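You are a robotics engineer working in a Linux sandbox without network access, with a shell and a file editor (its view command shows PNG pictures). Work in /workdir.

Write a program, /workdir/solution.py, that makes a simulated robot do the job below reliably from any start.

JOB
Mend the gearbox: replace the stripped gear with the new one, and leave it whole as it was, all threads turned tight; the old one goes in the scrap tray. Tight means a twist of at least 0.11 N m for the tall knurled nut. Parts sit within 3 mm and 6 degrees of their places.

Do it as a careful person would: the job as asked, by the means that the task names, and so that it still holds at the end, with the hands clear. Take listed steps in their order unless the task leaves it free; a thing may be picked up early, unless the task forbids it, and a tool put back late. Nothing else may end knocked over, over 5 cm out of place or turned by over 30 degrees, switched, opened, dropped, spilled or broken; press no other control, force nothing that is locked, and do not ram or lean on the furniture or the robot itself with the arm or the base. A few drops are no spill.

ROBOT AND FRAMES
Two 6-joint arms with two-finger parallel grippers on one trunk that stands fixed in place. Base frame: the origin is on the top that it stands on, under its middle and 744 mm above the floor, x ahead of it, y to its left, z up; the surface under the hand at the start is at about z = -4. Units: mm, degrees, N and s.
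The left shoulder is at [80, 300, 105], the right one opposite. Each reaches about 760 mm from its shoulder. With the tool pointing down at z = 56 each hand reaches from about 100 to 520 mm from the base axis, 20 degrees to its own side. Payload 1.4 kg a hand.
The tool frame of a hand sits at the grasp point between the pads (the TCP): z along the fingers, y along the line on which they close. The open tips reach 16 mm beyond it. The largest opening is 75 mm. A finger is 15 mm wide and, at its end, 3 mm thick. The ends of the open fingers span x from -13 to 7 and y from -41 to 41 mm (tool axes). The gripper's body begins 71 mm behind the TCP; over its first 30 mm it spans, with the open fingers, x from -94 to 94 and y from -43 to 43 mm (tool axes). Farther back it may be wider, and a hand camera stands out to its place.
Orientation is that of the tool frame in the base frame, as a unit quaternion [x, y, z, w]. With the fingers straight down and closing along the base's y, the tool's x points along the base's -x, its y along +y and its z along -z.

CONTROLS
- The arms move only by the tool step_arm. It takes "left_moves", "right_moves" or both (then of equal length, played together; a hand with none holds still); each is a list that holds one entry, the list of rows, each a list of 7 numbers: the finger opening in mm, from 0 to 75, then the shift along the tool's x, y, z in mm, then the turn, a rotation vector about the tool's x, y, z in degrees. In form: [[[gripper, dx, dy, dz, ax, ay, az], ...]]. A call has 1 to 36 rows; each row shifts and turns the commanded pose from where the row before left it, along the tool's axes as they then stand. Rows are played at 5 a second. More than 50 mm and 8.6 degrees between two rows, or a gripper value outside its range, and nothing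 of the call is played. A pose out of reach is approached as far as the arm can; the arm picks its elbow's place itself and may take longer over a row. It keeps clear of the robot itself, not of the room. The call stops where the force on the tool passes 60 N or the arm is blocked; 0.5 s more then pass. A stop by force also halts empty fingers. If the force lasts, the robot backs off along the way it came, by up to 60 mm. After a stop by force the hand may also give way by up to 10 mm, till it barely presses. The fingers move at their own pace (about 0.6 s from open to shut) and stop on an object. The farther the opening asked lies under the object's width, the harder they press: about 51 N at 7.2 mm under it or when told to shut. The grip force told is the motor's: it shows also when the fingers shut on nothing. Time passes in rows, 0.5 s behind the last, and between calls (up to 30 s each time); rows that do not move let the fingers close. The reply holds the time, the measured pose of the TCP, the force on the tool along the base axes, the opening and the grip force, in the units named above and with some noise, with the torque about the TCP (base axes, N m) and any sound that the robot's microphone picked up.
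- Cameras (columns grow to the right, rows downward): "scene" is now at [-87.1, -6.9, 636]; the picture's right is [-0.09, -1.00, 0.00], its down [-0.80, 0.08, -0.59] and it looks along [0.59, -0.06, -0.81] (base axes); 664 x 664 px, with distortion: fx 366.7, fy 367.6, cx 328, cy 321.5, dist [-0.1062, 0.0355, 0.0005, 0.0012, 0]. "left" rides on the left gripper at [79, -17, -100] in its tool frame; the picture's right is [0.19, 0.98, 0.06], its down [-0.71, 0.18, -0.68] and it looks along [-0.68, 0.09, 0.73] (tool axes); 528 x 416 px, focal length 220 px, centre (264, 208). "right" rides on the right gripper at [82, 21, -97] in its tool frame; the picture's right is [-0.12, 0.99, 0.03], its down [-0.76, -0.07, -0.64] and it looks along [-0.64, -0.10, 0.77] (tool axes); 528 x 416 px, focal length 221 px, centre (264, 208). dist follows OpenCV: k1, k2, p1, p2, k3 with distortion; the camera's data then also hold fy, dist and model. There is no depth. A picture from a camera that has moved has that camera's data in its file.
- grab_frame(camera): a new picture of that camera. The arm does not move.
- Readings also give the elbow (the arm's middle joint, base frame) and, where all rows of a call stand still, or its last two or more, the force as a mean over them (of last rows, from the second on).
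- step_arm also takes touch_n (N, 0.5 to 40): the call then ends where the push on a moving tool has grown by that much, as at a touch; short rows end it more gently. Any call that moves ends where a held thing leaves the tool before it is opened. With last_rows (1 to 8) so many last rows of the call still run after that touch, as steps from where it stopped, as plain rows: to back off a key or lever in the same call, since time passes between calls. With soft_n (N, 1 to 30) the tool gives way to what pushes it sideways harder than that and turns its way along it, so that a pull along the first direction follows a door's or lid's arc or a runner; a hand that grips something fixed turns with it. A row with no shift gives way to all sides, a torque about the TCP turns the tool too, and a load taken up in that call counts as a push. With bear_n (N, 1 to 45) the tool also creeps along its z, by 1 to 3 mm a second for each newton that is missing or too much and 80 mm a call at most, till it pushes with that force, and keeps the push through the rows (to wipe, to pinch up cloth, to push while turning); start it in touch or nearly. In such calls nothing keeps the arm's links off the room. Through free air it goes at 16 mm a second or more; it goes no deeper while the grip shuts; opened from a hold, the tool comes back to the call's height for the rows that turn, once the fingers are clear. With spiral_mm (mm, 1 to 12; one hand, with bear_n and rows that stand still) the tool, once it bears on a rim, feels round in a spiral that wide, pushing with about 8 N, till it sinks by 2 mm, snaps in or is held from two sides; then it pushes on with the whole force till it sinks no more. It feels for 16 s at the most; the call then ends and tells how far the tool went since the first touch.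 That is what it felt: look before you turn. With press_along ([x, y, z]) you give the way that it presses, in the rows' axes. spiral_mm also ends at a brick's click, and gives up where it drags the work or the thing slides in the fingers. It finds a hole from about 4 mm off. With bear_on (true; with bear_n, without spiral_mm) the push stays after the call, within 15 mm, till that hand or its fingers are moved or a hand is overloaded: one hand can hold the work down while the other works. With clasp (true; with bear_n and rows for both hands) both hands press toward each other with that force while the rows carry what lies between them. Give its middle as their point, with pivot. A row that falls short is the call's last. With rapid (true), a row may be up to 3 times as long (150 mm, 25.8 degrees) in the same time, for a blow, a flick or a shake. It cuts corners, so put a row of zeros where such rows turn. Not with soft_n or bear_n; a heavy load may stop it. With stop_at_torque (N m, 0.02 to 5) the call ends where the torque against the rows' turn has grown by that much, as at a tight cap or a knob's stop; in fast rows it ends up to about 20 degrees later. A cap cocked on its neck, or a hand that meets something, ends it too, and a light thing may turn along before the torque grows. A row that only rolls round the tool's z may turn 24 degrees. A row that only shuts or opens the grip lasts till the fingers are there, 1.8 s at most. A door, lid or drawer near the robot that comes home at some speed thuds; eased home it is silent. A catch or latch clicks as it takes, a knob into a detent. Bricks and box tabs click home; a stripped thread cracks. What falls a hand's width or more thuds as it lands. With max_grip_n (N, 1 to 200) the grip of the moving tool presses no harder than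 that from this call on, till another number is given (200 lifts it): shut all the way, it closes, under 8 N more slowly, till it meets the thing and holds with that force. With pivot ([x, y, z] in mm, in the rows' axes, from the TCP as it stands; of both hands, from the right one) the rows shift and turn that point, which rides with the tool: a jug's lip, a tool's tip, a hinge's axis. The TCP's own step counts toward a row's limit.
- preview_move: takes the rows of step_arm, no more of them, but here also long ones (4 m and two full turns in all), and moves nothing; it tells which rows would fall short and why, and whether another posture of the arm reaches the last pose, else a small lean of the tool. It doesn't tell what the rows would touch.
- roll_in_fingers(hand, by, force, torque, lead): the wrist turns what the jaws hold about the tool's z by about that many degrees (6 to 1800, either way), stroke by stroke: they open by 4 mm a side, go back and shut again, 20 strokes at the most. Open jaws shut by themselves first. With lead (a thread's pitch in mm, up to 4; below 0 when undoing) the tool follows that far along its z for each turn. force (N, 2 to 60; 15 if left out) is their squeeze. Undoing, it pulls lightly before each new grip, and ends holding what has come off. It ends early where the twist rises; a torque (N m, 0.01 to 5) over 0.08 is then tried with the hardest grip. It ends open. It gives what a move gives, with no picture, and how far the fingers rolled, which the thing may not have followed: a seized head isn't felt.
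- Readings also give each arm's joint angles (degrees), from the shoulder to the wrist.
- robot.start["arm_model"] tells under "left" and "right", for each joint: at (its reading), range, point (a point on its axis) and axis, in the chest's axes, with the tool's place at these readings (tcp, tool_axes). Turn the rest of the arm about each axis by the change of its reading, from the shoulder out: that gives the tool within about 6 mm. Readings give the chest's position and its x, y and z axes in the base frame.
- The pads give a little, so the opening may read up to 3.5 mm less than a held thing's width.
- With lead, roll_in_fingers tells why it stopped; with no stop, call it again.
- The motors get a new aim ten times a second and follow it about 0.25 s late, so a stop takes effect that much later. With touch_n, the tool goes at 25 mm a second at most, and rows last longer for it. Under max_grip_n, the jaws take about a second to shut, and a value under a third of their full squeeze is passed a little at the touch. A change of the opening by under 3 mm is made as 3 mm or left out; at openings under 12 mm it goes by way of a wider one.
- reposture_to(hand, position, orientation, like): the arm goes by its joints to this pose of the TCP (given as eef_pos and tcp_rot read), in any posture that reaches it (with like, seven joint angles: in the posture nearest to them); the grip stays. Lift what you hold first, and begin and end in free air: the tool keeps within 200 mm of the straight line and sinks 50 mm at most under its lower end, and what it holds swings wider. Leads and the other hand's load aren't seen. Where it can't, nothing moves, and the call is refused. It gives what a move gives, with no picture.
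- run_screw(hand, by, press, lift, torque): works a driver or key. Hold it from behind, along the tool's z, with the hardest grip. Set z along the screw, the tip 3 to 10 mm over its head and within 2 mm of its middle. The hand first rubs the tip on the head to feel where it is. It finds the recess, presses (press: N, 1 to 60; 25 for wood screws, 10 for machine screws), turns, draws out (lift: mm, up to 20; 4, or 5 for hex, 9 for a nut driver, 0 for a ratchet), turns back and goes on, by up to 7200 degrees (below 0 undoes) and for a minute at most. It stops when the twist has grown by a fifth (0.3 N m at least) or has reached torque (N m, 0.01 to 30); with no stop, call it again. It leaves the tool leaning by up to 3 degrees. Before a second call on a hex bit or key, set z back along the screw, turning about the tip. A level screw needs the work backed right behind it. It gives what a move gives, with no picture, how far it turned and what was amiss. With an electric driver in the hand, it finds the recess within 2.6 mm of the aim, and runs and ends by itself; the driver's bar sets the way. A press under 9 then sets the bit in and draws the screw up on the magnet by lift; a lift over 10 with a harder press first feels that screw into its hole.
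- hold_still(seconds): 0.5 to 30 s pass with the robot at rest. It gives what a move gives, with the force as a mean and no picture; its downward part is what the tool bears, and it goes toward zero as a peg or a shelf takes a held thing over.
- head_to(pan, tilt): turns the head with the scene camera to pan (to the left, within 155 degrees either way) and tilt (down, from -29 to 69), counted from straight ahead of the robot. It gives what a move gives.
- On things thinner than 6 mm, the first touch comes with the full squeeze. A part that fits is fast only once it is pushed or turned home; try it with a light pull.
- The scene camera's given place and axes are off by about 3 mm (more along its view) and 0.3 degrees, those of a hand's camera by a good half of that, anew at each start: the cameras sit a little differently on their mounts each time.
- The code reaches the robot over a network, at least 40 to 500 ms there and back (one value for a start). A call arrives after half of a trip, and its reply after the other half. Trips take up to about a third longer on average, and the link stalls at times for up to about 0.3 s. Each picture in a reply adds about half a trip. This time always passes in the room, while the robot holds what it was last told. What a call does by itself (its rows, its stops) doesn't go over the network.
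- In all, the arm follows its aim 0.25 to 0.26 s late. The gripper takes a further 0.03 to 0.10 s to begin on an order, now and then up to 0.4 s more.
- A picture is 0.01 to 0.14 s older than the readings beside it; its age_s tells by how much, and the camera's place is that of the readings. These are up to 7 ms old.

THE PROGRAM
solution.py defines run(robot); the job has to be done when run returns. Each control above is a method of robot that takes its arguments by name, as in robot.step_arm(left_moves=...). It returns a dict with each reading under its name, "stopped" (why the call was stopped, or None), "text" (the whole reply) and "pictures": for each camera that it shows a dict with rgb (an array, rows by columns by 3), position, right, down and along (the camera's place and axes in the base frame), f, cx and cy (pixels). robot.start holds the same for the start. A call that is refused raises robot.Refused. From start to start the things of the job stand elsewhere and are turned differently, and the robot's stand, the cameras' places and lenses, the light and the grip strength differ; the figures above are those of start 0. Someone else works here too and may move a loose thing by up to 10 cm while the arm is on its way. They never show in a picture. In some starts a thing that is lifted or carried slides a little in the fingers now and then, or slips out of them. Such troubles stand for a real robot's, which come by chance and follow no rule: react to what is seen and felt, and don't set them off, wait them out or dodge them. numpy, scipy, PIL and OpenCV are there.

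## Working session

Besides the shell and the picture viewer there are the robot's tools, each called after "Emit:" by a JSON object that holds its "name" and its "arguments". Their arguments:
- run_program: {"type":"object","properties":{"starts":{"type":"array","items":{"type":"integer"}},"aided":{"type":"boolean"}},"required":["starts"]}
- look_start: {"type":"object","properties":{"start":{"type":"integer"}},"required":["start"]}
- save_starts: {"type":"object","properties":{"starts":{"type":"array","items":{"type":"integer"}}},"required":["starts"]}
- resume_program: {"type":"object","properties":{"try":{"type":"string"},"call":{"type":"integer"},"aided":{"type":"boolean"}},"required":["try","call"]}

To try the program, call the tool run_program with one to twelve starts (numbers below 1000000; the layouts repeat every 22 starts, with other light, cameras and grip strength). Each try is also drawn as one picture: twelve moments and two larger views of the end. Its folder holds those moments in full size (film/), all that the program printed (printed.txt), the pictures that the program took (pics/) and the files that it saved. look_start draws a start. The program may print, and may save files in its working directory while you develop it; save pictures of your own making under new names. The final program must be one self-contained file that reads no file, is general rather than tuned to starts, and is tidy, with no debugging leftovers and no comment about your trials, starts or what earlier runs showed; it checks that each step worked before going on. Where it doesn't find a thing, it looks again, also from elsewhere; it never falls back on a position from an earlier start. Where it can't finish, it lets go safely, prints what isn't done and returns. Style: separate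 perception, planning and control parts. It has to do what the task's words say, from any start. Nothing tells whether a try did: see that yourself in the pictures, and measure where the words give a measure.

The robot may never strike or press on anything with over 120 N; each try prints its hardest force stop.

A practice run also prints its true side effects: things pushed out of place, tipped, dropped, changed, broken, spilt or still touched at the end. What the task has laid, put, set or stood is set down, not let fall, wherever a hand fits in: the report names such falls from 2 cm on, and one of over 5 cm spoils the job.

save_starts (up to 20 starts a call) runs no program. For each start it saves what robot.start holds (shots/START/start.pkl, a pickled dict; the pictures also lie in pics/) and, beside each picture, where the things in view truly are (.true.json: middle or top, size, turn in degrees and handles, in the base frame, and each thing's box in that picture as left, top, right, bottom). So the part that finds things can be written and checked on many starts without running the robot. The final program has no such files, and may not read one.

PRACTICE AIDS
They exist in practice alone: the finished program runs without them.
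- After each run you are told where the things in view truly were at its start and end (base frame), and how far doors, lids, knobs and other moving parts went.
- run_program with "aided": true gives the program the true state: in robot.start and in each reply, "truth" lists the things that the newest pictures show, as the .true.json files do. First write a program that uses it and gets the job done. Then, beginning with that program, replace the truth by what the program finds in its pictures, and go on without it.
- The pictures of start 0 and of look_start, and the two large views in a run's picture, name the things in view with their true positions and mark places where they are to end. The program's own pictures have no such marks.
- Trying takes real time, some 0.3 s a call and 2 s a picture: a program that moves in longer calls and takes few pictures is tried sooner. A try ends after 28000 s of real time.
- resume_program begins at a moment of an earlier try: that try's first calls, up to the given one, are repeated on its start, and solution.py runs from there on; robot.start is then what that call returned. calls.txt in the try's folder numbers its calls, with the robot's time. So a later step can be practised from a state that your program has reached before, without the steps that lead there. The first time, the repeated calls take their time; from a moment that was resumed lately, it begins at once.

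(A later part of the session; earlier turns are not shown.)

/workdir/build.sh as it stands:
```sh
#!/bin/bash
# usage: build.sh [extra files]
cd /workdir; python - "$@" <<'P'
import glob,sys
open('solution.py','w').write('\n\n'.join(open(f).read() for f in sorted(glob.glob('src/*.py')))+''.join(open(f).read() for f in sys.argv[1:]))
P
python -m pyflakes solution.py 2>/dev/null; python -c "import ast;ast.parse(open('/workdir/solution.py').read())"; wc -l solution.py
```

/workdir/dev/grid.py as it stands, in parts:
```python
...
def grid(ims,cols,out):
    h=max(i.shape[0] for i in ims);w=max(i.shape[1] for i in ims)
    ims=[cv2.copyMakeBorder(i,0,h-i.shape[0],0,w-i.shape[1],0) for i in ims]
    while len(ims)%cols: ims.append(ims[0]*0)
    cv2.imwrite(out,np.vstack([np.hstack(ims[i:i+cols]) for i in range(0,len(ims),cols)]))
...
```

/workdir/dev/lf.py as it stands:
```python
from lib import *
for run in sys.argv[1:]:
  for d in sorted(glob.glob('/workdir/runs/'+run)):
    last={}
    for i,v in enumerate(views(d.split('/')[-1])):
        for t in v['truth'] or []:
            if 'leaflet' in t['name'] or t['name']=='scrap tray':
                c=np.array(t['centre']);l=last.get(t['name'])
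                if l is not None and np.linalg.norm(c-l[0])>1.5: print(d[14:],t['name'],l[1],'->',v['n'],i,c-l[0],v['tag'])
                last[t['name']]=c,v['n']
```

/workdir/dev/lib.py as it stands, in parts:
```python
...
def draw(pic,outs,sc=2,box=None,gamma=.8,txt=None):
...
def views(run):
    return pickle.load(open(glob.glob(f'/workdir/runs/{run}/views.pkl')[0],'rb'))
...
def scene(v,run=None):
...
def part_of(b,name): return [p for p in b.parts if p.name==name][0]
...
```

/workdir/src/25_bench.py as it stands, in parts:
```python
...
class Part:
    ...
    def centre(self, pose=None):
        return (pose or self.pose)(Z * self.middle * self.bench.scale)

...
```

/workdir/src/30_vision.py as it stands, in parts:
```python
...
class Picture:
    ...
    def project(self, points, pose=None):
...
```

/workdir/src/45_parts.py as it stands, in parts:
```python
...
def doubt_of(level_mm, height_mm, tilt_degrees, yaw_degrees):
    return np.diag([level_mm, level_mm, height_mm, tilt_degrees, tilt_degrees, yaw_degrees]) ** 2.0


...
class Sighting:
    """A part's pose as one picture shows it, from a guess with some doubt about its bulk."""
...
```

Emit:
{"name": "run_program", "arguments": {"starts": [66,67,68,69,70,71,72,73,74,75,76,77]}}

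```text
start 66: the program ran to its end; ended at 891 s after 737 calls; force stops 0; side effects: none; picture: runs/021_start66/film.png
truly, at the start (base frame, mm): new gear middle [262.0, -15.0, 7.0], turned 78.0 degrees; gearbox lid middle [326.0, 124.0, 75.0], turned -96.0 degrees; tall knurled nut middle [332.0, 169.0, 78.0], turned -96.0 degrees; tall knurled nut middle [321.0, 79.0, 78.0], turned -96.0 degrees; scrap top [388.0, -29.0, 0.0], turned 103.0 degrees; scrap tray middle [388.0, -29.0, 9.0], turned 103.0 degrees; gearbox leaflet middle [614.0, 94.0, 124.0], turned -86.0 degrees
truly, at the end (base frame, mm): gearbox lid middle [326.0, 124.0, 75.0], turned -96.0 degrees; tall knurled nut middle [332.0, 169.0, 78.0], turned -157.0 degrees; tall knurled nut middle [321.0, 79.0, 78.0], turned 130.0 degrees; stripped gear middle [389.0, -28.0, 11.0], turned 173.0 degrees; scrap top [388.0, -29.0, 0.0], turned 103.0 degrees; scrap tray middle [388.0, -29.0, 9.0], turned 103.0 degrees
Trouble: the inner nut isn't where it should be.
Trouble: the inner nut isn't where it should be.
The inner nut is tight, at 0.30 N m.
The outer nut is tight, at 0.32 N m.
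The gearbox is mended.

start 67: the program ran to its end; ended at 848 s after 731 calls; force stops 0; side effects: none; picture: runs/021_start67/film.png
truly, at the start (base frame, mm): new gear middle [214.0, -42.0, 9.0], turned 79.0 degrees; gearbox lid middle [325.0, 55.0, 80.0], turned -91.0 degrees; tall knurled nut middle [326.0, 102.0, 84.0], turned 52.0 degrees; tall knurled nut middle [324.0, 7.0, 84.0], turned 138.0 degrees; scrap top [380.0, -131.0, 1.0], turned -148.0 degrees; scrap tray middle [380.0, -131.0, 10.0], turned -148.0 degrees; gearbox leaflet middle [586.0, 149.0, 123.0], turned -93.0 degrees
truly, at the end (base frame, mm): gearbox lid middle [325.0, 55.0, 80.0], turned -92.0 degrees; tall knurled nut middle [326.0, 102.0, 83.0], turned -79.0 degrees; tall knurled nut middle [324.0, 7.0, 83.0], turned -142.0 degrees; stripped gear middle [383.0, -132.0, 13.0], turned 133.0 degrees; scrap top [380.0, -131.0, 1.0], turned -148.0 degrees; scrap tray middle [380.0, -131.0, 10.0], turned -148.0 degrees; gearbox leaflet middle [586.0, 149.0, 123.0], turned -93.0 degrees
Trouble: the inner nut isn't where it should be.
The inner nut is tight, at 0.48 N m.
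The outer nut is tight, at 0.50 N m.
The gearbox is mended.

start 68: the program ran to its end; ended at 941 s after 765 calls; force stops 0; side effects: none; picture: runs/021_start68/film.png
truly, at the start (base frame, mm): new gear middle [136.0, -21.0, 2.0], turned -174.0 degrees; gearbox lid middle [228.0, 48.0, 72.0], turned -85.0 degrees; tall knurled nut middle [225.0, 94.0, 75.0], turned -85.0 degrees; tall knurled nut middle [232.0, 1.0, 75.0], turned -85.0 degrees; scrap top [335.0, -157.0, -5.0], turned -85.0 degrees; scrap tray middle [335.0, -157.0, 4.0], turned -85.0 degrees; gearbox leaflet middle [513.0, 88.0, 130.0], turned -92.0 degrees
truly, at the end (base frame, mm): gearbox lid middle [229.0, 47.0, 72.0], turned -86.0 degrees; tall knurled nut middle [225.0, 94.0, 75.0], turned -124.0 degrees; tall knurled nut middle [232.0, 1.0, 75.0], turned -161.0 degrees; stripped gear middle [335.0, -155.0, 6.0], turned -137.0 degrees; scrap top [334.0, -157.0, -5.0], turned -85.0 degrees; scrap tray middle [334.0, -157.0, 4.0], turned -85.0 degrees; gearbox leaflet middle [513.0, 88.0, 130.0], turned -92.0 degrees
The inner nut is tight, at 0.25 N m.
The outer nut is tight, at 0.23 N m.
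The gearbox is mended.

start 69: the program ran to its end; ended at 782 s after 633 calls; force stops 0; side effects: none; picture: runs/021_start69/film.png
truly, at the start (base frame, mm): new gear middle [88.0, -98.0, 4.0], turned -69.0 degrees; gearbox lid middle [301.0, 47.0, 74.0], turned -83.0 degrees; tall knurled nut middle [295.0, 93.0, 76.0], turned -83.0 degrees; tall knurled nut middle [306.0, 1.0, 76.0], turned -83.0 degrees; scrap top [388.0, -82.0, -4.0], turned -11.0 degrees; gearbox leaflet middle [526.0, 232.0, 125.0], turned -87.0 degrees; scrap tray middle [388.0, -82.0, 6.0], turned -11.0 degrees
truly, at the end (base frame, mm): gearbox lid middle [301.0, 48.0, 74.0], turned -83.0 degrees; tall knurled nut middle [295.0, 93.0, 76.0], turned -131.0 degrees; tall knurled nut middle [306.0, 1.0, 76.0], turned -102.0 degrees; stripped gear middle [389.0, -80.0, 8.0], turned 160.0 degrees; scrap top [388.0, -82.0, -4.0], turned -11.0 degrees; gearbox leaflet middle [526.0, 232.0, 125.0], turned -87.0 degrees; scrap tray middle [388.0, -82.0, 6.0], turned -11.0 degrees
The inner nut is tight, at 0.35 N m.
The outer nut is tight, at 0.48 N m.
The gearbox is mended.

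start 70: the program ran to its end; ended at 1094 s after 778 calls; force stops 0; side effects: none; picture: runs/021_start70/film.png
truly, at the start (base frame, mm): new gear middle [217.0, 112.0, 6.0], turned 177.0 degrees; gearbox lid middle [289.0, 142.0, 78.0], turned -87.0 degrees; tall knurled nut middle [287.0, 189.0, 82.0], turned 153.0 degrees; tall knurled nut middle [292.0, 94.0, 82.0], turned 94.0 degrees; scrap top [369.0, 4.0, -2.0], turned -163.0 degrees; gearbox leaflet middle [589.0, 135.0, 125.0], turned -88.0 degrees; scrap tray middle [369.0, 4.0, 8.0], turned -163.0 degrees
truly, at the end (base frame, mm): gearbox lid middle [289.0, 141.0, 77.0], turned -88.0 degrees; tall knurled nut middle [287.0, 189.0, 80.0], turned -31.0 degrees; tall knurled nut middle [292.0, 94.0, 80.0], turned -169.0 degrees; stripped gear middle [369.0, 5.0, 10.0], turned -122.0 degrees; scrap top [369.0, 4.0, -2.0], turned -163.0 degrees; scrap tray middle [369.0, 4.0, 8.0], turned -163.0 degrees; gearbox leaflet middle [589.0, 135.0, 125.0], turned -88.0 degrees
The inner nut is tight, at 0.38 N m.
The outer nut is tight, at 0.44 N m.
The gearbox is mended.

start 71: the program ran to its end; ended at 863 s after 668 calls; force stops 0; side effects: none; picture: runs/021_start71/film.png
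truly, at the start (base frame, mm): new gear middle [225.0, 32.0, 11.0], turned 131.0 degrees; gearbox lid middle [274.0, 107.0, 77.0], turned -91.0 degrees; tall knurled nut middle [275.0, 151.0, 81.0], turned 70.0 degrees; tall knurled nut middle [273.0, 62.0, 80.0], turned -91.0 degrees; scrap top [359.0, -94.0, 3.0], turned -88.0 degrees; gearbox leaflet middle [567.0, 239.0, 131.0], turned -95.0 degrees; scrap tray middle [359.0, -94.0, 13.0], turned -88.0 degrees
truly, at the end (base frame, mm): gearbox lid middle [274.0, 107.0, 77.0], turned -92.0 degrees; tall knurled nut middle [275.0, 151.0, 80.0], turned 167.0 degrees; tall knurled nut middle [273.0, 62.0, 80.0], turned 90.0 degrees; stripped gear middle [362.0, -97.0, 15.0], turned 1.0 degrees; scrap top [359.0, -94.0, 3.0], turned -88.0 degrees; scrap tray middle [359.0, -94.0, 13.0], turned -88.0 degrees; gearbox leaflet middle [567.0, 239.0, 131.0], turned -95.0 degrees
The inner nut is tight, at 0.42 N m.
The outer nut is tight, at 0.43 N m.
The gearbox is mended.

start 72: the program ran to its end; ended at 923 s after 626 calls; force stops 0; side effects: none; picture: runs/021_start72/film.png
truly, at the start (base frame, mm): new gear middle [240.0, -34.0, 8.0], turned 72.0 degrees; gearbox lid middle [321.0, 46.0, 77.0], turned -87.0 degrees; tall knurled nut middle [319.0, 92.0, 80.0], turned -87.0 degrees; tall knurled nut middle [323.0, 0.0, 80.0], turned 19.0 degrees; scrap top [427.0, -179.0, 0.0], turned -93.0 degrees; scrap tray middle [427.0, -179.0, 9.0], turned -93.0 degrees; gearbox leaflet middle [577.0, 192.0, 131.0], turned -91.0 degrees
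truly, at the end (base frame, mm): gearbox lid middle [321.0, 47.0, 77.0], turned -87.0 degrees; tall knurled nut middle [319.0, 92.0, 80.0], turned -166.0 degrees; tall knurled nut middle [323.0, 0.0, 80.0], turned 127.0 degrees; stripped gear middle [429.0, -181.0, 12.0], turned -112.0 degrees; scrap top [427.0, -179.0, 0.0], turned -93.0 degrees; scrap tray middle [427.0, -179.0, 9.0], turned -93.0 degrees; gearbox leaflet middle [577.0, 192.0, 131.0], turned -91.0 degrees
The inner nut is tight, at 0.35 N m.
The outer nut is tight, at 0.47 N m.
The gearbox is mended.

start 73: the program ran to its end; ended at 858 s after 715 calls; force stops 0; side effects: none; picture: runs/021_start73/film.png
truly, at the start (base frame, mm): new gear middle [367.0, 88.0, 5.0], turned 80.0 degrees; gearbox lid middle [269.0, 116.0, 76.0], turned -91.0 degrees; tall knurled nut middle [270.0, 163.0, 79.0], turned -91.0 degrees; tall knurled nut middle [267.0, 68.0, 79.0], turned -91.0 degrees; scrap top [369.0, -94.0, -3.0], turned -91.0 degrees; scrap tray middle [369.0, -94.0, 6.0], turned -91.0 degrees; gearbox leaflet middle [557.0, 73.0, 127.0], turned -98.0 degrees
truly, at the end (base frame, mm): gearbox lid middle [269.0, 116.0, 76.0], turned -91.0 degrees; tall knurled nut middle [270.0, 163.0, 79.0], turned 19.0 degrees; tall knurled nut middle [267.0, 68.0, 79.0], turned -175.0 degrees; stripped gear middle [369.0, -93.0, 8.0], turned 168.0 degrees; scrap top [369.0, -94.0, -3.0], turned -91.0 degrees; scrap tray middle [369.0, -94.0, 6.0], turned -91.0 degrees; gearbox leaflet middle [557.0, 73.0, 127.0], turned -98.0 degrees
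The inner nut is tight, at 0.51 N m.
The outer nut is tight, at 0.40 N m.
The gearbox is mended.

start 74: the program ran to its end; ended at 909 s after 690 calls; force stops 0; side effects: none; picture: runs/021_start74/film.png
truly, at the start (base frame, mm): new gear middle [172.0, -117.0, 2.0], turned -82.0 degrees; gearbox lid middle [255.0, 15.0, 72.0], turned -94.0 degrees; tall knurled nut middle [258.0, 62.0, 75.0], turned -94.0 degrees; tall knurled nut middle [251.0, -31.0, 76.0], turned -153.0 degrees; scrap top [290.0, -179.0, -6.0], turned 18.0 degrees; scrap tray middle [290.0, -179.0, 4.0], turned 18.0 degrees; gearbox leaflet middle [522.0, -49.0, 118.0], turned -103.0 degrees
truly, at the end (base frame, mm): gearbox lid middle [255.0, 16.0, 72.0], turned -94.0 degrees; tall knurled nut middle [258.0, 62.0, 75.0], turned -164.0 degrees; tall knurled nut middle [251.0, -31.0, 75.0], turned -85.0 degrees; stripped gear middle [290.0, -177.0, 6.0], turned 137.0 degrees; scrap top [290.0, -179.0, -6.0], turned 18.0 degrees; scrap tray middle [290.0, -179.0, 4.0], turned 18.0 degrees; gearbox leaflet middle [522.0, -49.0, 118.0], turned -103.0 degrees
The inner nut is tight, at 0.61 N m.
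The outer nut is tight, at 0.47 N m.
The gearbox is mended.

start 75: the program ran to its end; ended at 903 s after 700 calls; force stops 0; side effects: none; picture: runs/021_start75/film.png
truly, at the start (base frame, mm): new gear middle [225.0, -4.0, 8.0], turned 69.0 degrees; gearbox lid middle [310.0, 70.0, 75.0], turned -96.0 degrees; tall knurled nut middle [315.0, 115.0, 78.0], turned 63.0 degrees; tall knurled nut middle [305.0, 25.0, 78.0], turned -96.0 degrees; scrap top [339.0, -98.0, 0.0], turned 87.0 degrees; scrap tray middle [339.0, -98.0, 10.0], turned 87.0 degrees; gearbox leaflet middle [567.0, 15.0, 134.0], turned -92.0 degrees
truly, at the end (base frame, mm): gearbox lid middle [310.0, 71.0, 75.0], turned -97.0 degrees; tall knurled nut middle [315.0, 115.0, 78.0], turned -47.0 degrees; tall knurled nut middle [305.0, 25.0, 78.0], turned 84.0 degrees; stripped gear middle [341.0, -100.0, 11.0], turned -34.0 degrees; scrap top [339.0, -98.0, 0.0], turned 87.0 degrees; scrap tray middle [339.0, -98.0, 10.0], turned 87.0 degrees
The inner nut is tight, at 0.41 N m.
The outer nut is tight, at 0.53 N m.
The gearbox is mended.

start 76: the program ran to its end; ended at 697 s after 568 calls; force stops 0; side effects: none; picture: runs/021_start76/film.png
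truly, at the start (base frame, mm): new gear middle [17.0, 136.0, 9.0], turned 69.0 degrees; gearbox lid middle [252.0, 134.0, 76.0], turned -85.0 degrees; tall knurled nut middle [248.0, 178.0, 79.0], turned -85.0 degrees; tall knurled nut middle [255.0, 89.0, 80.0], turned 108.0 degrees; scrap top [326.0, -26.0, 2.0], turned -100.0 degrees; gearbox leaflet middle [575.0, 90.0, 136.0], turned -87.0 degrees; scrap tray middle [326.0, -26.0, 12.0], turned -100.0 degrees
truly, at the end (base frame, mm): gearbox lid middle [251.0, 134.0, 76.0], turned -85.0 degrees; tall knurled nut middle [248.0, 178.0, 79.0], turned -60.0 degrees; tall knurled nut middle [255.0, 89.0, 79.0], turned -11.0 degrees; stripped gear middle [329.0, -29.0, 13.0], turned -100.0 degrees; scrap top [326.0, -26.0, 2.0], turned -100.0 degrees; scrap tray middle [326.0, -26.0, 12.0], turned -100.0 degrees; gearbox leaflet middle [575.0, 90.0, 136.0], turned -87.0 degrees
The inner nut is tight, at 0.28 N m.
The outer nut is tight, at 0.44 N m.
The gearbox is mended.

start 77: the program ran to its end; ended at 1178 s after 791 calls; force stops 0; side effects: none; picture: runs/021_start77/film.png
truly, at the start (base frame, mm): new gear middle [209.0, 88.0, 10.0], turned 0.0 degrees; gearbox lid middle [332.0, 87.0, 79.0], turned -94.0 degrees; tall knurled nut middle [335.0, 134.0, 82.0], turned -94.0 degrees; tall knurled nut middle [329.0, 41.0, 84.0], turned 109.0 degrees; scrap top [330.0, -128.0, 2.0], turned -133.0 degrees; scrap tray middle [330.0, -128.0, 12.0], turned -133.0 degrees; gearbox leaflet middle [604.0, -26.0, 135.0], turned -88.0 degrees
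truly, at the end (base frame, mm): gearbox lid middle [332.0, 87.0, 79.0], turned -94.0 degrees; tall knurled nut middle [335.0, 134.0, 82.0], turned -178.0 degrees; tall knurled nut middle [329.0, 41.0, 82.0], turned -103.0 degrees; stripped gear middle [329.0, -129.0, 14.0], turned -13.0 degrees; scrap top [330.0, -128.0, 2.0], turned -133.0 degrees; scrap tray middle [330.0, -128.0, 12.0], turned -133.0 degrees
Trouble: the lid isn't where it should be.
The inner nut is tight, at 0.35 N m.
The outer nut is tight, at 0.33 N m.
The gearbox is mended.
```

View /workdir/runs/021_start66/film.png

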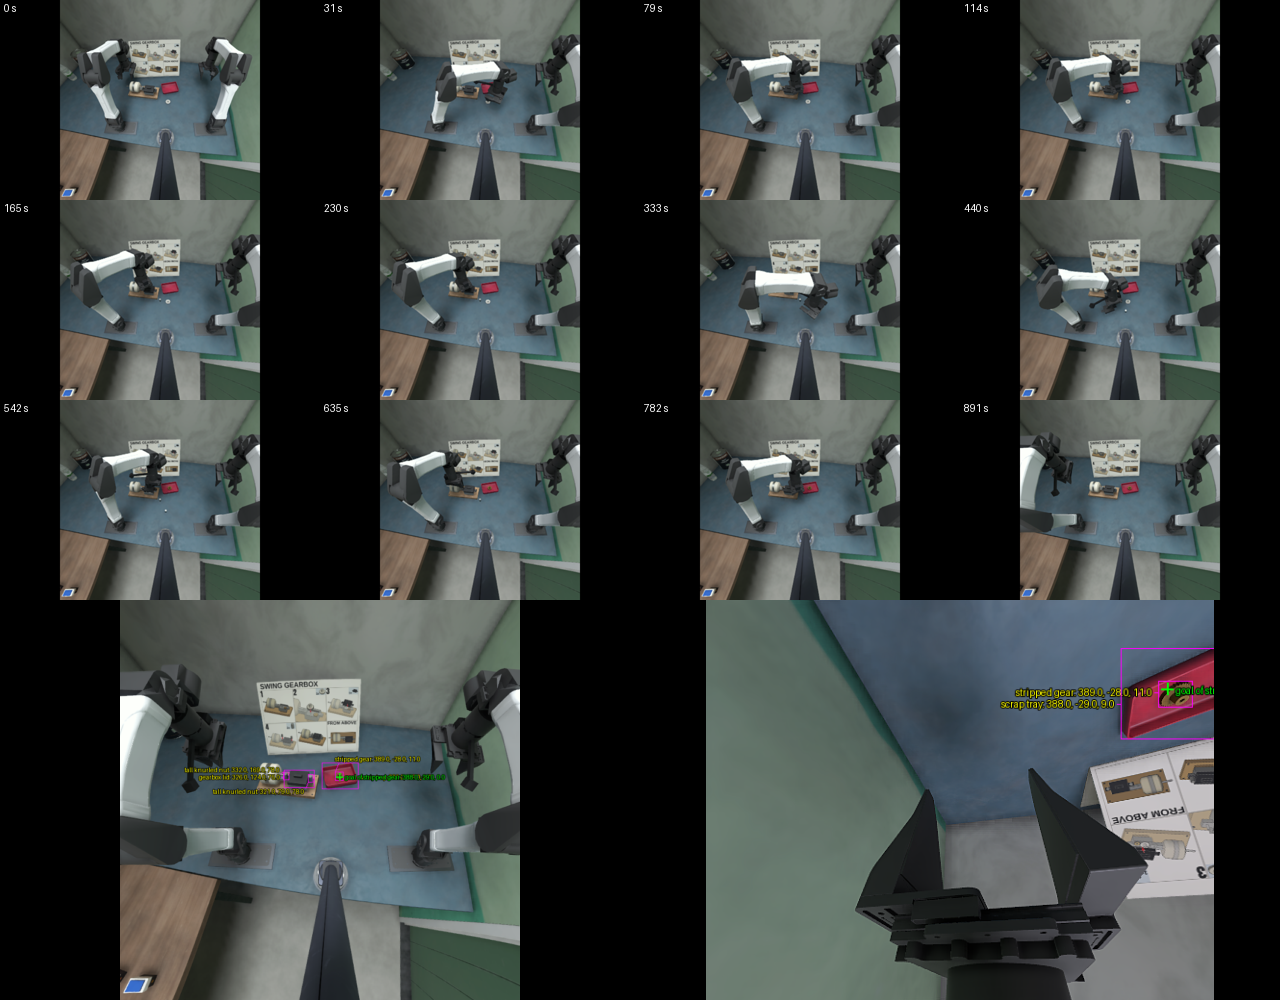

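```bash
cd /workdir/runs && ls 021_start66; for s in 66 67 77; do ls 021_start$s/pics | grep scene.png | tr '\n' ' '; ls 021_start$s/pics | grep -c png; done; ls 021_start66/pics | head -8; cat ../dev/grid.py; cat 021_start66/printed.txt
```

```text
calls.txt
film
film.png
pics
printed.txt
solution.py
000_scene.png 005_scene.png 006_scene.png 239_scene.png 251_scene.png 337_scene.png 85
000_scene.png 005_scene.png 006_scene.png 395_scene.png 56
000_scene.png 005_scene.png 006_scene.png 361_scene.png 56
000_left.json
000_left.png
000_right.json
000_right.png
000_scene.json
000_scene.png
005_scene.json
005_scene.png
import sys,cv2,numpy as np
def grid(ims,cols,out):
    h=max(i.shape[0] for i in ims);w=max(i.shape[1] for i in ims)
    ims=[cv2.copyMakeBorder(i,0,h-i.shape[0],0,w-i.shape[1],0) for i in ims]
    while len(ims)%cols: ims.append(ims[0]*0)
    cv2.imwrite(out,np.vstack([np.hstack(ims[i:i+cols]) for i in range(0,len(ims),cols)]))
if __name__=='__main__':
    cols=int(sys.argv[1]);sc=float(sys.argv[2]);ims=[];crop=None;a=sys.argv[3:]
    if ',' in a[0]: crop=list(map(int,a[0].split(',')));a=a[1:]
    for f in a:
        im=cv2.imread(f)
        if crop: im=im[crop[1]:crop[3],crop[0]:crop[2]]
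        im=cv2.resize(im,None,fx=sc,fy=sc,interpolation=cv2.INTER_CUBIC if sc>1 else cv2.INTER_AREA)
        cv2.putText(im,f.split('/')[-1][:-4],(3,14),0,.45,(0,255,255),1);ims.append(im)
    grid(ims,cols,'/workdir/dev/a.png')
Trouble: the inner nut isn't where it should be.
Trouble: the inner nut isn't where it should be.
The inner nut is tight, at 0.30 N m.
The outer nut is tight, at 0.32 N m.
The gearbox is mended.
```

```bash
cd /workdir/runs && f() { ls 021_start$1/pics/*left.png | awk -F/ -v n=$2 '{split($3,a,"_"); if (a[1]+0<n) print}' | tail -4; }; python ../dev/grid.py 4 0.8 $(f 66 239) $(f 66 337) $(f 67 395) $(f 77 361)
```

```text
(no output)
```

View /workdir/dev/a.png

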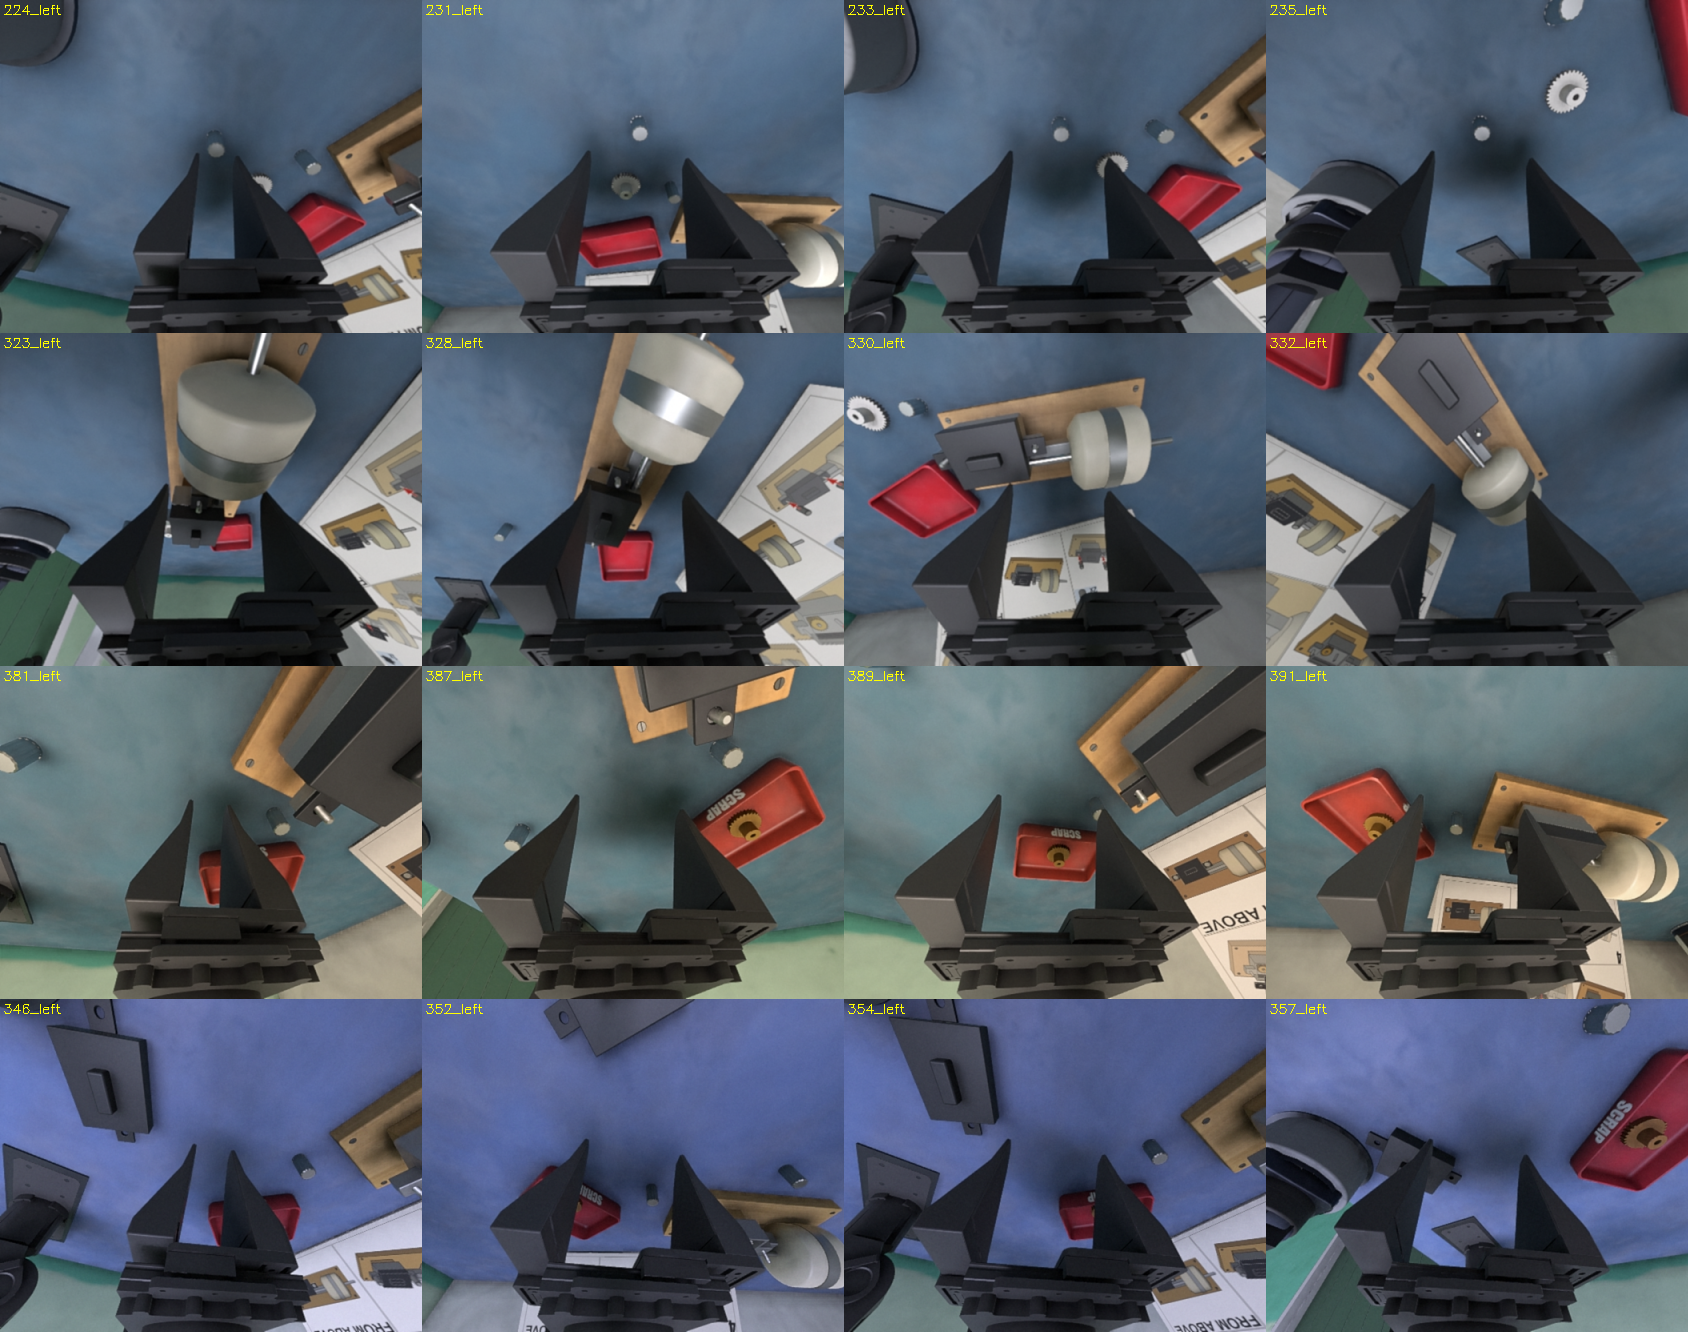

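```bash
cd /workdir && ./build.sh dev/debug.py
```

```text
2281 solution.py
```

Emit:
{"name": "run_program", "arguments": {"starts": [66,78,79,80,81,82,83,84,85,86,87,88], "aided": true}}

```text
start 66: the program ran to its end; ended at 1010 s after 849 calls; force stops 0; side effects: none; picture: runs/022_start66/film.png
truly, at the start (base frame, mm): new gear middle [262.0, -15.0, 7.0], turned 78.0 degrees; gearbox lid middle [326.0, 124.0, 75.0], turned -96.0 degrees; tall knurled nut middle [332.0, 169.0, 78.0], turned -96.0 degrees; tall knurled nut middle [321.0, 79.0, 78.0], turned -96.0 degrees; scrap top [388.0, -29.0, 0.0], turned 103.0 degrees; scrap tray middle [388.0, -29.0, 9.0], turned 103.0 degrees; gearbox leaflet middle [614.0, 94.0, 124.0], turned -86.0 degrees
truly, at the end (base frame, mm): gearbox lid middle [327.0, 123.0, 75.0], turned -97.0 degrees; tall knurled nut middle [332.0, 169.0, 78.0], turned -139.0 degrees; tall knurled nut middle [321.0, 79.0, 78.0], turned 136.0 degrees; stripped gear middle [389.0, -29.0, 11.0], turned 173.0 degrees; scrap top [388.0, -29.0, 0.0], turned 103.0 degrees; scrap tray middle [388.0, -29.0, 9.0], turned 103.0 degrees
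Trouble: the inner nut isn't where it should be.
The inner nut is tight, at 0.23 N m.
The outer nut is tight, at 0.36 N m.
The gearbox is mended.

start 78: the program ran to its end; ended at 898 s after 655 calls; force stops 0; side effects: none; picture: runs/022_start78/film.png
truly, at the start (base frame, mm): new gear middle [155.0, -85.0, 7.0], turned -167.0 degrees; gearbox lid middle [321.0, 111.0, 75.0], turned -89.0 degrees; tall knurled nut middle [320.0, 157.0, 78.0], turned -89.0 degrees; tall knurled nut middle [321.0, 66.0, 78.0], turned 13.0 degrees; scrap top [418.0, -108.0, -1.0], turned -88.0 degrees; scrap tray middle [418.0, -108.0, 9.0], turned -88.0 degrees; gearbox leaflet middle [601.0, 163.0, 122.0], turned -84.0 degrees
truly, at the end (base frame, mm): gearbox lid middle [321.0, 111.0, 75.0], turned -89.0 degrees; tall knurled nut middle [320.0, 157.0, 78.0], turned 161.0 degrees; tall knurled nut middle [321.0, 66.0, 78.0], turned -95.0 degrees; stripped gear middle [420.0, -108.0, 11.0], turned -141.0 degrees; scrap top [418.0, -108.0, -1.0], turned -88.0 degrees; scrap tray middle [418.0, -108.0, 9.0], turned -88.0 degrees; gearbox leaflet middle [601.0, 163.0, 122.0], turned -84.0 degrees
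The inner nut is tight, at 0.29 N m.
The outer nut is tight, at 0.19 N m.
The gearbox is mended.

start 79: the program ran to its end; ended at 928 s after 655 calls; force stops 0; side effects: none; picture: runs/022_start79/film.png
truly, at the start (base frame, mm): new gear middle [134.0, 24.0, 3.0], turned -22.0 degrees; gearbox lid middle [295.0, 27.0, 75.0], turned -87.0 degrees; tall knurled nut middle [293.0, 74.0, 79.0], turned 7.0 degrees; tall knurled nut middle [298.0, -21.0, 78.0], turned 174.0 degrees; scrap top [379.0, -154.0, -5.0], turned -70.0 degrees; scrap tray middle [379.0, -154.0, 4.0], turned -70.0 degrees; gearbox leaflet middle [612.0, -4.0, 122.0], turned -84.0 degrees
truly, at the end (base frame, mm): gearbox lid middle [296.0, 26.0, 75.0], turned -87.0 degrees; tall knurled nut middle [293.0, 74.0, 78.0], turned 39.0 degrees; tall knurled nut middle [298.0, -21.0, 78.0], turned 158.0 degrees; stripped gear middle [380.0, -155.0, 7.0], turned -59.0 degrees; scrap top [379.0, -154.0, -5.0], turned -70.0 degrees; scrap tray middle [379.0, -154.0, 4.0], turned -70.0 degrees
The inner nut is tight, at 0.35 N m.
The outer nut is tight, at 0.22 N m.
The gearbox is mended.

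start 80: the program ran to its end; ended at 976 s after 611 calls; force stops 0; side effects: none; picture: runs/022_start80/film.png
truly, at the start (base frame, mm): new gear middle [103.0, -8.0, 7.0], turned 141.0 degrees; gearbox lid middle [212.0, 54.0, 76.0], turned -96.0 degrees; tall knurled nut middle [217.0, 99.0, 80.0], turned -14.0 degrees; tall knurled nut middle [208.0, 8.0, 80.0], turned 177.0 degrees; scrap top [271.0, -84.0, -1.0], turned 92.0 degrees; scrap tray middle [271.0, -84.0, 9.0], turned 92.0 degrees; gearbox leaflet middle [458.0, -70.0, 119.0], turned -98.0 degrees
truly, at the end (base frame, mm): gearbox lid middle [213.0, 54.0, 76.0], turned -96.0 degrees; tall knurled nut middle [217.0, 99.0, 79.0], turned -165.0 degrees; tall knurled nut middle [208.0, 8.0, 79.0], turned -61.0 degrees; stripped gear middle [272.0, -85.0, 11.0], turned -59.0 degrees; scrap top [271.0, -84.0, -1.0], turned 92.0 degrees; scrap tray middle [271.0, -84.0, 9.0], turned 92.0 degrees; gearbox leaflet middle [458.0, -70.0, 119.0], turned -98.0 degrees
The inner nut is tight, at 0.46 N m.
The outer nut is tight, at 0.37 N m.
The gearbox is mended.

start 81: the program ran to its end; ended at 943 s after 645 calls; force stops 0; side effects: none; picture: runs/022_start81/film.png
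truly, at the start (base frame, mm): new gear middle [167.0, -6.0, 8.0], turned -28.0 degrees; gearbox lid middle [232.0, 113.0, 80.0], turned -85.0 degrees; tall knurled nut middle [228.0, 161.0, 82.0], turned -85.0 degrees; tall knurled nut middle [237.0, 66.0, 82.0], turned -85.0 degrees; scrap top [305.0, -20.0, 0.0], turned -82.0 degrees; gearbox leaflet middle [507.0, 102.0, 125.0], turned -93.0 degrees; scrap tray middle [305.0, -20.0, 9.0], turned -82.0 degrees
truly, at the end (base frame, mm): gearbox lid middle [233.0, 114.0, 79.0], turned -85.0 degrees; tall knurled nut middle [228.0, 161.0, 82.0], turned -126.0 degrees; tall knurled nut middle [237.0, 66.0, 82.0], turned -135.0 degrees; stripped gear middle [307.0, -21.0, 12.0], turned -134.0 degrees; scrap top [305.0, -20.0, 0.0], turned -82.0 degrees; gearbox leaflet middle [507.0, 102.0, 125.0], turned -93.0 degrees; scrap tray middle [305.0, -20.0, 9.0], turned -82.0 degrees
The inner nut is tight, at 0.27 N m.
The outer nut is tight, at 0.22 N m.
The gearbox is mended.

start 82: the program ran to its end; ended at 876 s after 653 calls; force stops 0; side effects: none; picture: runs/022_start82/film.png
truly, at the start (base frame, mm): new gear middle [180.0, 75.0, 6.0], turned -126.0 degrees; gearbox lid middle [267.0, 126.0, 78.0], turned -85.0 degrees; tall knurled nut middle [262.0, 174.0, 81.0], turned 38.0 degrees; tall knurled nut middle [271.0, 79.0, 81.0], turned -85.0 degrees; scrap top [272.0, -48.0, -2.0], turned -98.0 degrees; gearbox leaflet middle [537.0, 199.0, 118.0], turned -93.0 degrees; scrap tray middle [272.0, -48.0, 8.0], turned -98.0 degrees
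truly, at the end (base frame, mm): gearbox lid middle [266.0, 126.0, 78.0], turned -85.0 degrees; tall knurled nut middle [262.0, 174.0, 81.0], turned -169.0 degrees; tall knurled nut middle [271.0, 79.0, 81.0], turned -63.0 degrees; stripped gear middle [272.0, -48.0, 10.0], turned -98.0 degrees; scrap top [272.0, -48.0, -2.0], turned -98.0 degrees; gearbox leaflet middle [537.0, 199.0, 118.0], turned -93.0 degrees; scrap tray middle [272.0, -48.0, 8.0], turned -98.0 degrees
The inner nut is tight, at 0.29 N m.
The outer nut is tight, at 0.38 N m.
The gearbox is mended.

start 83: the program ran to its end; ended at 773 s after 618 calls; force stops 0; side effects: none; picture: runs/022_start83/film.png
truly, at the start (base frame, mm): new gear middle [172.0, -29.0, 4.0], turned 65.0 degrees; gearbox lid middle [304.0, 128.0, 73.0], turned -84.0 degrees; tall knurled nut middle [299.0, 175.0, 76.0], turned -84.0 degrees; tall knurled nut middle [309.0, 82.0, 76.0], turned -84.0 degrees; scrap top [387.0, -30.0, -4.0], turned 65.0 degrees; gearbox leaflet middle [602.0, 166.0, 126.0], turned -91.0 degrees; scrap tray middle [387.0, -30.0, 6.0], turned 65.0 degrees
truly, at the end (base frame, mm): gearbox lid middle [304.0, 129.0, 73.0], turned -84.0 degrees; tall knurled nut middle [299.0, 175.0, 76.0], turned 88.0 degrees; tall knurled nut middle [309.0, 82.0, 76.0], turned 152.0 degrees; stripped gear middle [390.0, -30.0, 7.0], turned -36.0 degrees; scrap top [387.0, -30.0, -4.0], turned 65.0 degrees; scrap tray middle [387.0, -30.0, 6.0], turned 65.0 degrees; gearbox leaflet middle [602.0, 166.0, 126.0], turned -91.0 degrees
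The inner nut is tight, at 0.45 N m.
The outer nut is tight, at 0.42 N m.
The gearbox is mended.

start 84: the program ran to its end; ended at 1028 s after 638 calls; force stops 0; side effects: none; picture: runs/022_start84/film.png
truly, at the start (base frame, mm): new gear middle [187.0, 34.0, 9.0], turned -142.0 degrees; gearbox lid middle [300.0, 90.0, 76.0], turned -93.0 degrees; tall knurled nut middle [302.0, 135.0, 81.0], turned 176.0 degrees; tall knurled nut middle [297.0, 45.0, 81.0], turned -135.0 degrees; scrap top [286.0, -58.0, 2.0], turned -94.0 degrees; scrap tray middle [286.0, -58.0, 12.0], turned -94.0 degrees; gearbox leaflet middle [545.0, 36.0, 133.0], turned -108.0 degrees
truly, at the end (base frame, mm): gearbox lid middle [299.0, 90.0, 76.0], turned -93.0 degrees; tall knurled nut middle [302.0, 135.0, 79.0], turned 162.0 degrees; tall knurled nut middle [297.0, 45.0, 79.0], turned 175.0 degrees; stripped gear middle [289.0, -62.0, 13.0], turned -94.0 degrees; scrap top [286.0, -58.0, 2.0], turned -94.0 degrees; scrap tray middle [286.0, -58.0, 12.0], turned -94.0 degrees; gearbox leaflet middle [545.0, 36.0, 133.0], turned -108.0 degrees
The inner nut is tight, at 0.24 N m.
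The outer nut is tight, at 0.27 N m.
The gearbox is mended.

start 85: the program ran to its end; ended at 816 s after 607 calls; force stops 0; side effects: none; picture: runs/022_start85/film.png
truly, at the start (base frame, mm): new gear middle [265.0, 194.0, 4.0], turned 51.0 degrees; gearbox lid middle [251.0, 45.0, 73.0], turned -129.0 degrees; tall knurled nut middle [280.0, 81.0, 77.0], turned -40.0 degrees; tall knurled nut middle [222.0, 10.0, 77.0], turned 72.0 degrees; scrap top [108.0, -126.0, -3.0], turned 82.0 degrees; scrap tray middle [108.0, -126.0, 7.0], turned 82.0 degrees; gearbox leaflet middle [491.0, -81.0, 128.0], turned -138.0 degrees
truly, at the end (base frame, mm): gearbox lid middle [251.0, 46.0, 73.0], turned -129.0 degrees; tall knurled nut middle [280.0, 81.0, 76.0], turned -118.0 degrees; tall knurled nut middle [222.0, 10.0, 76.0], turned 85.0 degrees; stripped gear middle [110.0, -128.0, 8.0], turned -76.0 degrees; scrap top [108.0, -126.0, -3.0], turned 82.0 degrees; scrap tray middle [108.0, -126.0, 7.0], turned 82.0 degrees; gearbox leaflet middle [491.0, -81.0, 128.0], turned -138.0 degrees
The inner nut is tight, at 0.22 N m.
The outer nut is tight, at 0.31 N m.
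The gearbox is mended.

start 86: the program ran to its end; ended at 944 s after 728 calls; force stops 0; side effects: none; picture: runs/022_start86/film.png
truly, at the start (base frame, mm): new gear middle [414.0, 143.0, 7.0], turned -37.0 degrees; gearbox lid middle [314.0, 29.0, 78.0], turned -84.0 degrees; tall knurled nut middle [309.0, 76.0, 81.0], turned -84.0 degrees; tall knurled nut middle [319.0, -18.0, 81.0], turned -84.0 degrees; scrap top [434.0, -152.0, -1.0], turned -70.0 degrees; scrap tray middle [434.0, -152.0, 8.0], turned -70.0 degrees; gearbox leaflet middle [619.0, 103.0, 127.0], turned -79.0 degrees
truly, at the end (base frame, mm): gearbox lid middle [313.0, 30.0, 78.0], turned -84.0 degrees; tall knurled nut middle [309.0, 76.0, 81.0], turned -127.0 degrees; tall knurled nut middle [319.0, -18.0, 81.0], turned -142.0 degrees; stripped gear middle [435.0, -152.0, 11.0], turned 0.0 degrees; scrap top [434.0, -152.0, -1.0], turned -70.0 degrees; scrap tray middle [434.0, -152.0, 8.0], turned -70.0 degrees
The inner nut is tight, at 0.44 N m.
The outer nut is tight, at 0.55 N m.
The gearbox is mended.

start 87: the program ran to its end; ended at 787 s after 628 calls; force stops 0; side effects: none; picture: runs/022_start87/film.png
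truly, at the start (base frame, mm): new gear middle [230.0, -135.0, 2.0], turned -112.0 degrees; gearbox lid middle [280.0, 121.0, 69.0], turned -91.0 degrees; tall knurled nut middle [281.0, 166.0, 73.0], turned 14.0 degrees; tall knurled nut middle [280.0, 76.0, 73.0], turned 127.0 degrees; scrap top [318.0, -15.0, -6.0], turned 102.0 degrees; gearbox leaflet middle [520.0, 52.0, 117.0], turned -83.0 degrees; scrap tray middle [318.0, -15.0, 4.0], turned 102.0 degrees
truly, at the end (base frame, mm): gearbox lid middle [280.0, 121.0, 69.0], turned -91.0 degrees; tall knurled nut middle [281.0, 166.0, 72.0], turned -7.0 degrees; tall knurled nut middle [280.0, 76.0, 72.0], turned 166.0 degrees; stripped gear middle [320.0, -15.0, 6.0], turned -127.0 degrees; scrap top [318.0, -15.0, -6.0], turned 102.0 degrees; scrap tray middle [318.0, -15.0, 4.0], turned 102.0 degrees; gearbox leaflet middle [520.0, 52.0, 117.0], turned -83.0 degrees
The inner nut is tight, at 0.53 N m.
The outer nut is tight, at 0.43 N m.
The gearbox is mended.

start 88: the program ran to its end; ended at 932 s after 617 calls; force stops 0; side effects: none; picture: runs/022_start88/film.png
truly, at the start (base frame, mm): new gear middle [262.0, -15.0, 7.0], turned 78.0 degrees; gearbox lid middle [326.0, 124.0, 75.0], turned -96.0 degrees; tall knurled nut middle [332.0, 169.0, 78.0], turned -96.0 degrees; tall knurled nut middle [321.0, 79.0, 78.0], turned -96.0 degrees; scrap top [388.0, -29.0, 0.0], turned 103.0 degrees; scrap tray middle [388.0, -29.0, 9.0], turned 103.0 degrees; gearbox leaflet middle [614.0, 94.0, 124.0], turned -86.0 degrees
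truly, at the end (base frame, mm): gearbox lid middle [326.0, 123.0, 75.0], turned -97.0 degrees; tall knurled nut middle [332.0, 169.0, 78.0], turned -144.0 degrees; tall knurled nut middle [321.0, 79.0, 78.0], turned 125.0 degrees; stripped gear middle [389.0, -29.0, 11.0], turned 173.0 degrees; scrap top [388.0, -29.0, 0.0], turned 103.0 degrees; scrap tray middle [388.0, -29.0, 9.0], turned 103.0 degrees
The inner nut is tight, at 0.26 N m.
The outer nut is tight, at 0.25 N m.
The gearbox is mended.
```

```bash
cd /workdir/dev && python lf.py '022_*'; grep -v "look [0-9]" ../runs/022_start66/log.txt | sed -n '/park inner/,/take_off lid/p' | cut -c1-170; for d in ../runs/02[02]_*; do echo -n "${d##*/}: "; grep -h "sight.*nut" $d/log.txt | awk '{print $7}' | sort -n | head -6 | tr '\n' ' '; echo; done
```

```text
 179  268s   park inner nut
 181  268s    parking [180.   0.  -5.] tilt 0 roll 12 
 183  273s       sight inner nut 64 0.48 False [ 0.   0.1 -0.   0.  -0.   0. ]
 183  273s       sight inner nut 65 0.49 False [-0.4  0.8 -0.5  1.1  0.6 -0. ]
 183  273s    check_hold inner nut held [ 140.1 -132.2   28.8] tilt 0 | true-est [-0.3 -2.3  0.2] tilt 0 place [ 0.   0.  32.8] 
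 191  282s     lower -0.3 
 194  285s     _let_go inner nut loose [ 139.2 -131.7   12.9] tilt 0 | true-est [-0.5 -1.8  0.1] tilt 0 w 28.5 
 195  285s        sight inner nut 108 0.48 False [ 0.   1.1 -0.1 -0.  -0.   0. ]
 205  293s      look_round [179.9   0.3  27.9] 3 
 205  293s        sight inner nut 108 0.60 True [ 0.2  0.6 -2.7  0.   0.   0. ]
 205  293s        sight inner nut 108 0.44 False [ 0.4 -0.3 -0.1 -0.   0.1  0. ]
 205  293s        sight inner nut 107 0.39 False [-0.6 -0.8  1.5  0.1 -0.  -0. ]
 205  293s        sight inner nut 108 0.60 True [ 0.   0.  -0.1  0.1  0.1  0. ]
 205  293s        sight inner nut 108 0.42 False [ 0.3 -0.3  0.1 -0.1  0.1  0. ]
 205  293s        sight inner nut 108 0.41 False [-0.7 -1.1  0.5  0.2 -0.  -0. ]
 205  293s  !! Trouble: the inner nut isn't where it should be.
 205  293s  recover
 207  296s  take_off inner nut
 218  311s    look_round [187.5   1.    5. ] 3 
 227  320s     look_round [179.6   0.6  20.6] 3 
 227  320s    _measure inner nut lost [ 139.2 -131.7   12.9] tilt 0 | true-est [-0.5 -1.8  0.1] tilt 0 
 238  335s    look_round [187.5   1.    5. ] 3 
 253  348s     look_round [180.3   0.9  19.3] 5 
 253  348s    _measure inner nut lost [ 139.2 -131.7   12.9] tilt 0 | true-est [-0.5 -1.8  0.1] tilt 0 cpu 1.1
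 262  355s    look_round [179.9   0.3  20. ] 3 
 271  366s    look_round [326.3 124.1  88.4] 3 
 271  366s     look_round [348.2 189.5  52.9] 0 
 271  366s    _measure inner nut lost [ 139.2 -131.7   12.9] tilt 0 | true-est [-0.5 -1.8  0.1] tilt 0 
 280  378s    look_round [258.4 192.   20. ] 3 
 295  392s     look_round [342.2 188.3  62.5] 5 cpu 1.4
 295  392s    _measure inner nut lost [ 139.2 -131.7   12.8] tilt 0 | true-est [-0.5 -1.8  0.2] tilt 0 cpu 1.5
 304  399s    look_round [315.2  24.7  20. ] 3 
 313  409s    look_round [430.6 112.4  20. ] 3 
 328  423s     look_round [351.3 171.6  74.5] 5 cpu 1.4
 328  423s    _measure inner nut lost [ 139.2 -131.7   12.8] tilt 0 | true-est [-0.5 -1.8  0.2] tilt 0 cpu 1.6
 337  432s    look_round [445.  241.6  20. ] 3 
 346  443s    look_round [271.7 311.3  20. ] 3 
 365  464s    look_round [388.1 -28.3  20. ] 3 cpu 1.9
 374  475s    look_round [ 110. -130.    5.] 3 
 383  485s    look_round [110.   0.   5.] 3 
 392  493s     look_round [179.1   0.8  20. ] 3 
 392  493s    _measure inner nut lost [ 139.2 -131.7   12.8] tilt 0 | true-est [-0.5 -1.8  0.2] tilt 0 
 401  503s    look_round [110. 130.   5.] 3 
 410  513s    look_round [ 240. -130.    5.] 3 
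 419  522s    look_round [240.   0.   5.] 3 
 434  536s     look_round [179.9   0.   21.7] 5 cpu 1.1
 434  536s    _measure inner nut loose [ 138.6 -132.2   12.6] tilt 0 | true-est [ 0.1 -1.4  0.4] tilt 0 cpu 1.5
 434  536s   find inner nut loose [ 138.6 -132.2   12.6] tilt 0 | true-est [ 0.1 -1.4  0.4] tilt 0 cpu 58.9
 434  536s   find inner nut loose [ 138.6 -132.2   12.6] tilt 0 | true-est [ 0.1 -1.4  0.4] tilt 0 
 434  536s  take_off lid
020_start46: 0.67 0.68 0.70 0.74 0.75 0.76 
020_start47: 0.55 0.56 0.59 0.69 0.71 0.71 
020_start50: 0.14 0.19 0.20 0.36 0.41 0.49 
020_start51: 0.65 0.69 0.72 0.72 0.81 0.81 
020_start52: 0.30 0.30 0.56 0.58 0.62 0.62 
020_start54: 0.35 0.48 0.81 0.81 0.82 0.84 
020_start55: 0.64 0.75 0.77 0.81 0.81 0.86 
020_start56: 0.49 0.69 0.74 0.75 0.76 0.76 
020_start58: 0.50 0.59 0.59 0.62 0.63 0.64 
020_start63: 0.17 0.42 0.49 0.56 0.59 0.60 
020_start64: 0.76 0.78 0.78 0.78 0.79 0.80 
020_start65: 0.52 0.64 0.76 0.79 0.80 0.81 
022_start66: 0.39 0.41 0.42 0.44 0.45 0.48 
022_start78: 0.67 0.68 0.68 0.75 0.76 0.76 
022_start79: 0.55 0.58 0.68 0.73 0.76 0.83 
022_start80: 0.44 0.65 0.70 0.71 0.74 0.80 
022_start81: 0.56 0.60 0.63 0.64 0.67 0.73 
022_start82: 0.35 0.59 0.81 0.82 0.82 0.84 
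022_start83: 0.30 0.46 0.62 0.64 0.67 0.68 
022_start84: 0.65 0.65 0.65 0.65 0.69 0.70 
022_start85: 0.32 0.55 0.58 0.58 0.59 0.66 
022_start86: 0.36 0.41 0.48 0.75 0.77 0.80 
022_start87: 0.29 0.58 0.72 0.73 0.74 0.76 
022_start88: 0.62 0.66 0.69 0.73 0.75 0.75 
```

```bash
cd /workdir/dev && cat > t16.py <<'E'
from lib import *
ims=[]
run='022_start66';V=views(run);i0=[i for i,v in enumerate(V) if v['n']==195][0]
P0=part_of(scene(V[i0])[1],'inner nut').pose
for i,v in enumerate(V):
    if 195<=v['n']<=253:
        pic,B=scene(v);P=part_of(B,'inner nut');s=Sighting(pic,P,P0,doubt_of(1.5,1,.2,.2));c=pic.project(P.centre(P0));h=26
        a=draw(pic,[],4,(c[0]-h,c[1]-h,c[0]+h,c[1]+h));b=draw(pic,[s.outline],4,(c[0]-h,c[1]-h,c[0]+h,c[1]+h),txt='%d %.2f'%(i,s.agreement))
        ims.append(np.hstack([a,b]))
grid(ims[:16],4,'a.png')
E
python t16.py
```

```text
(no output)
```

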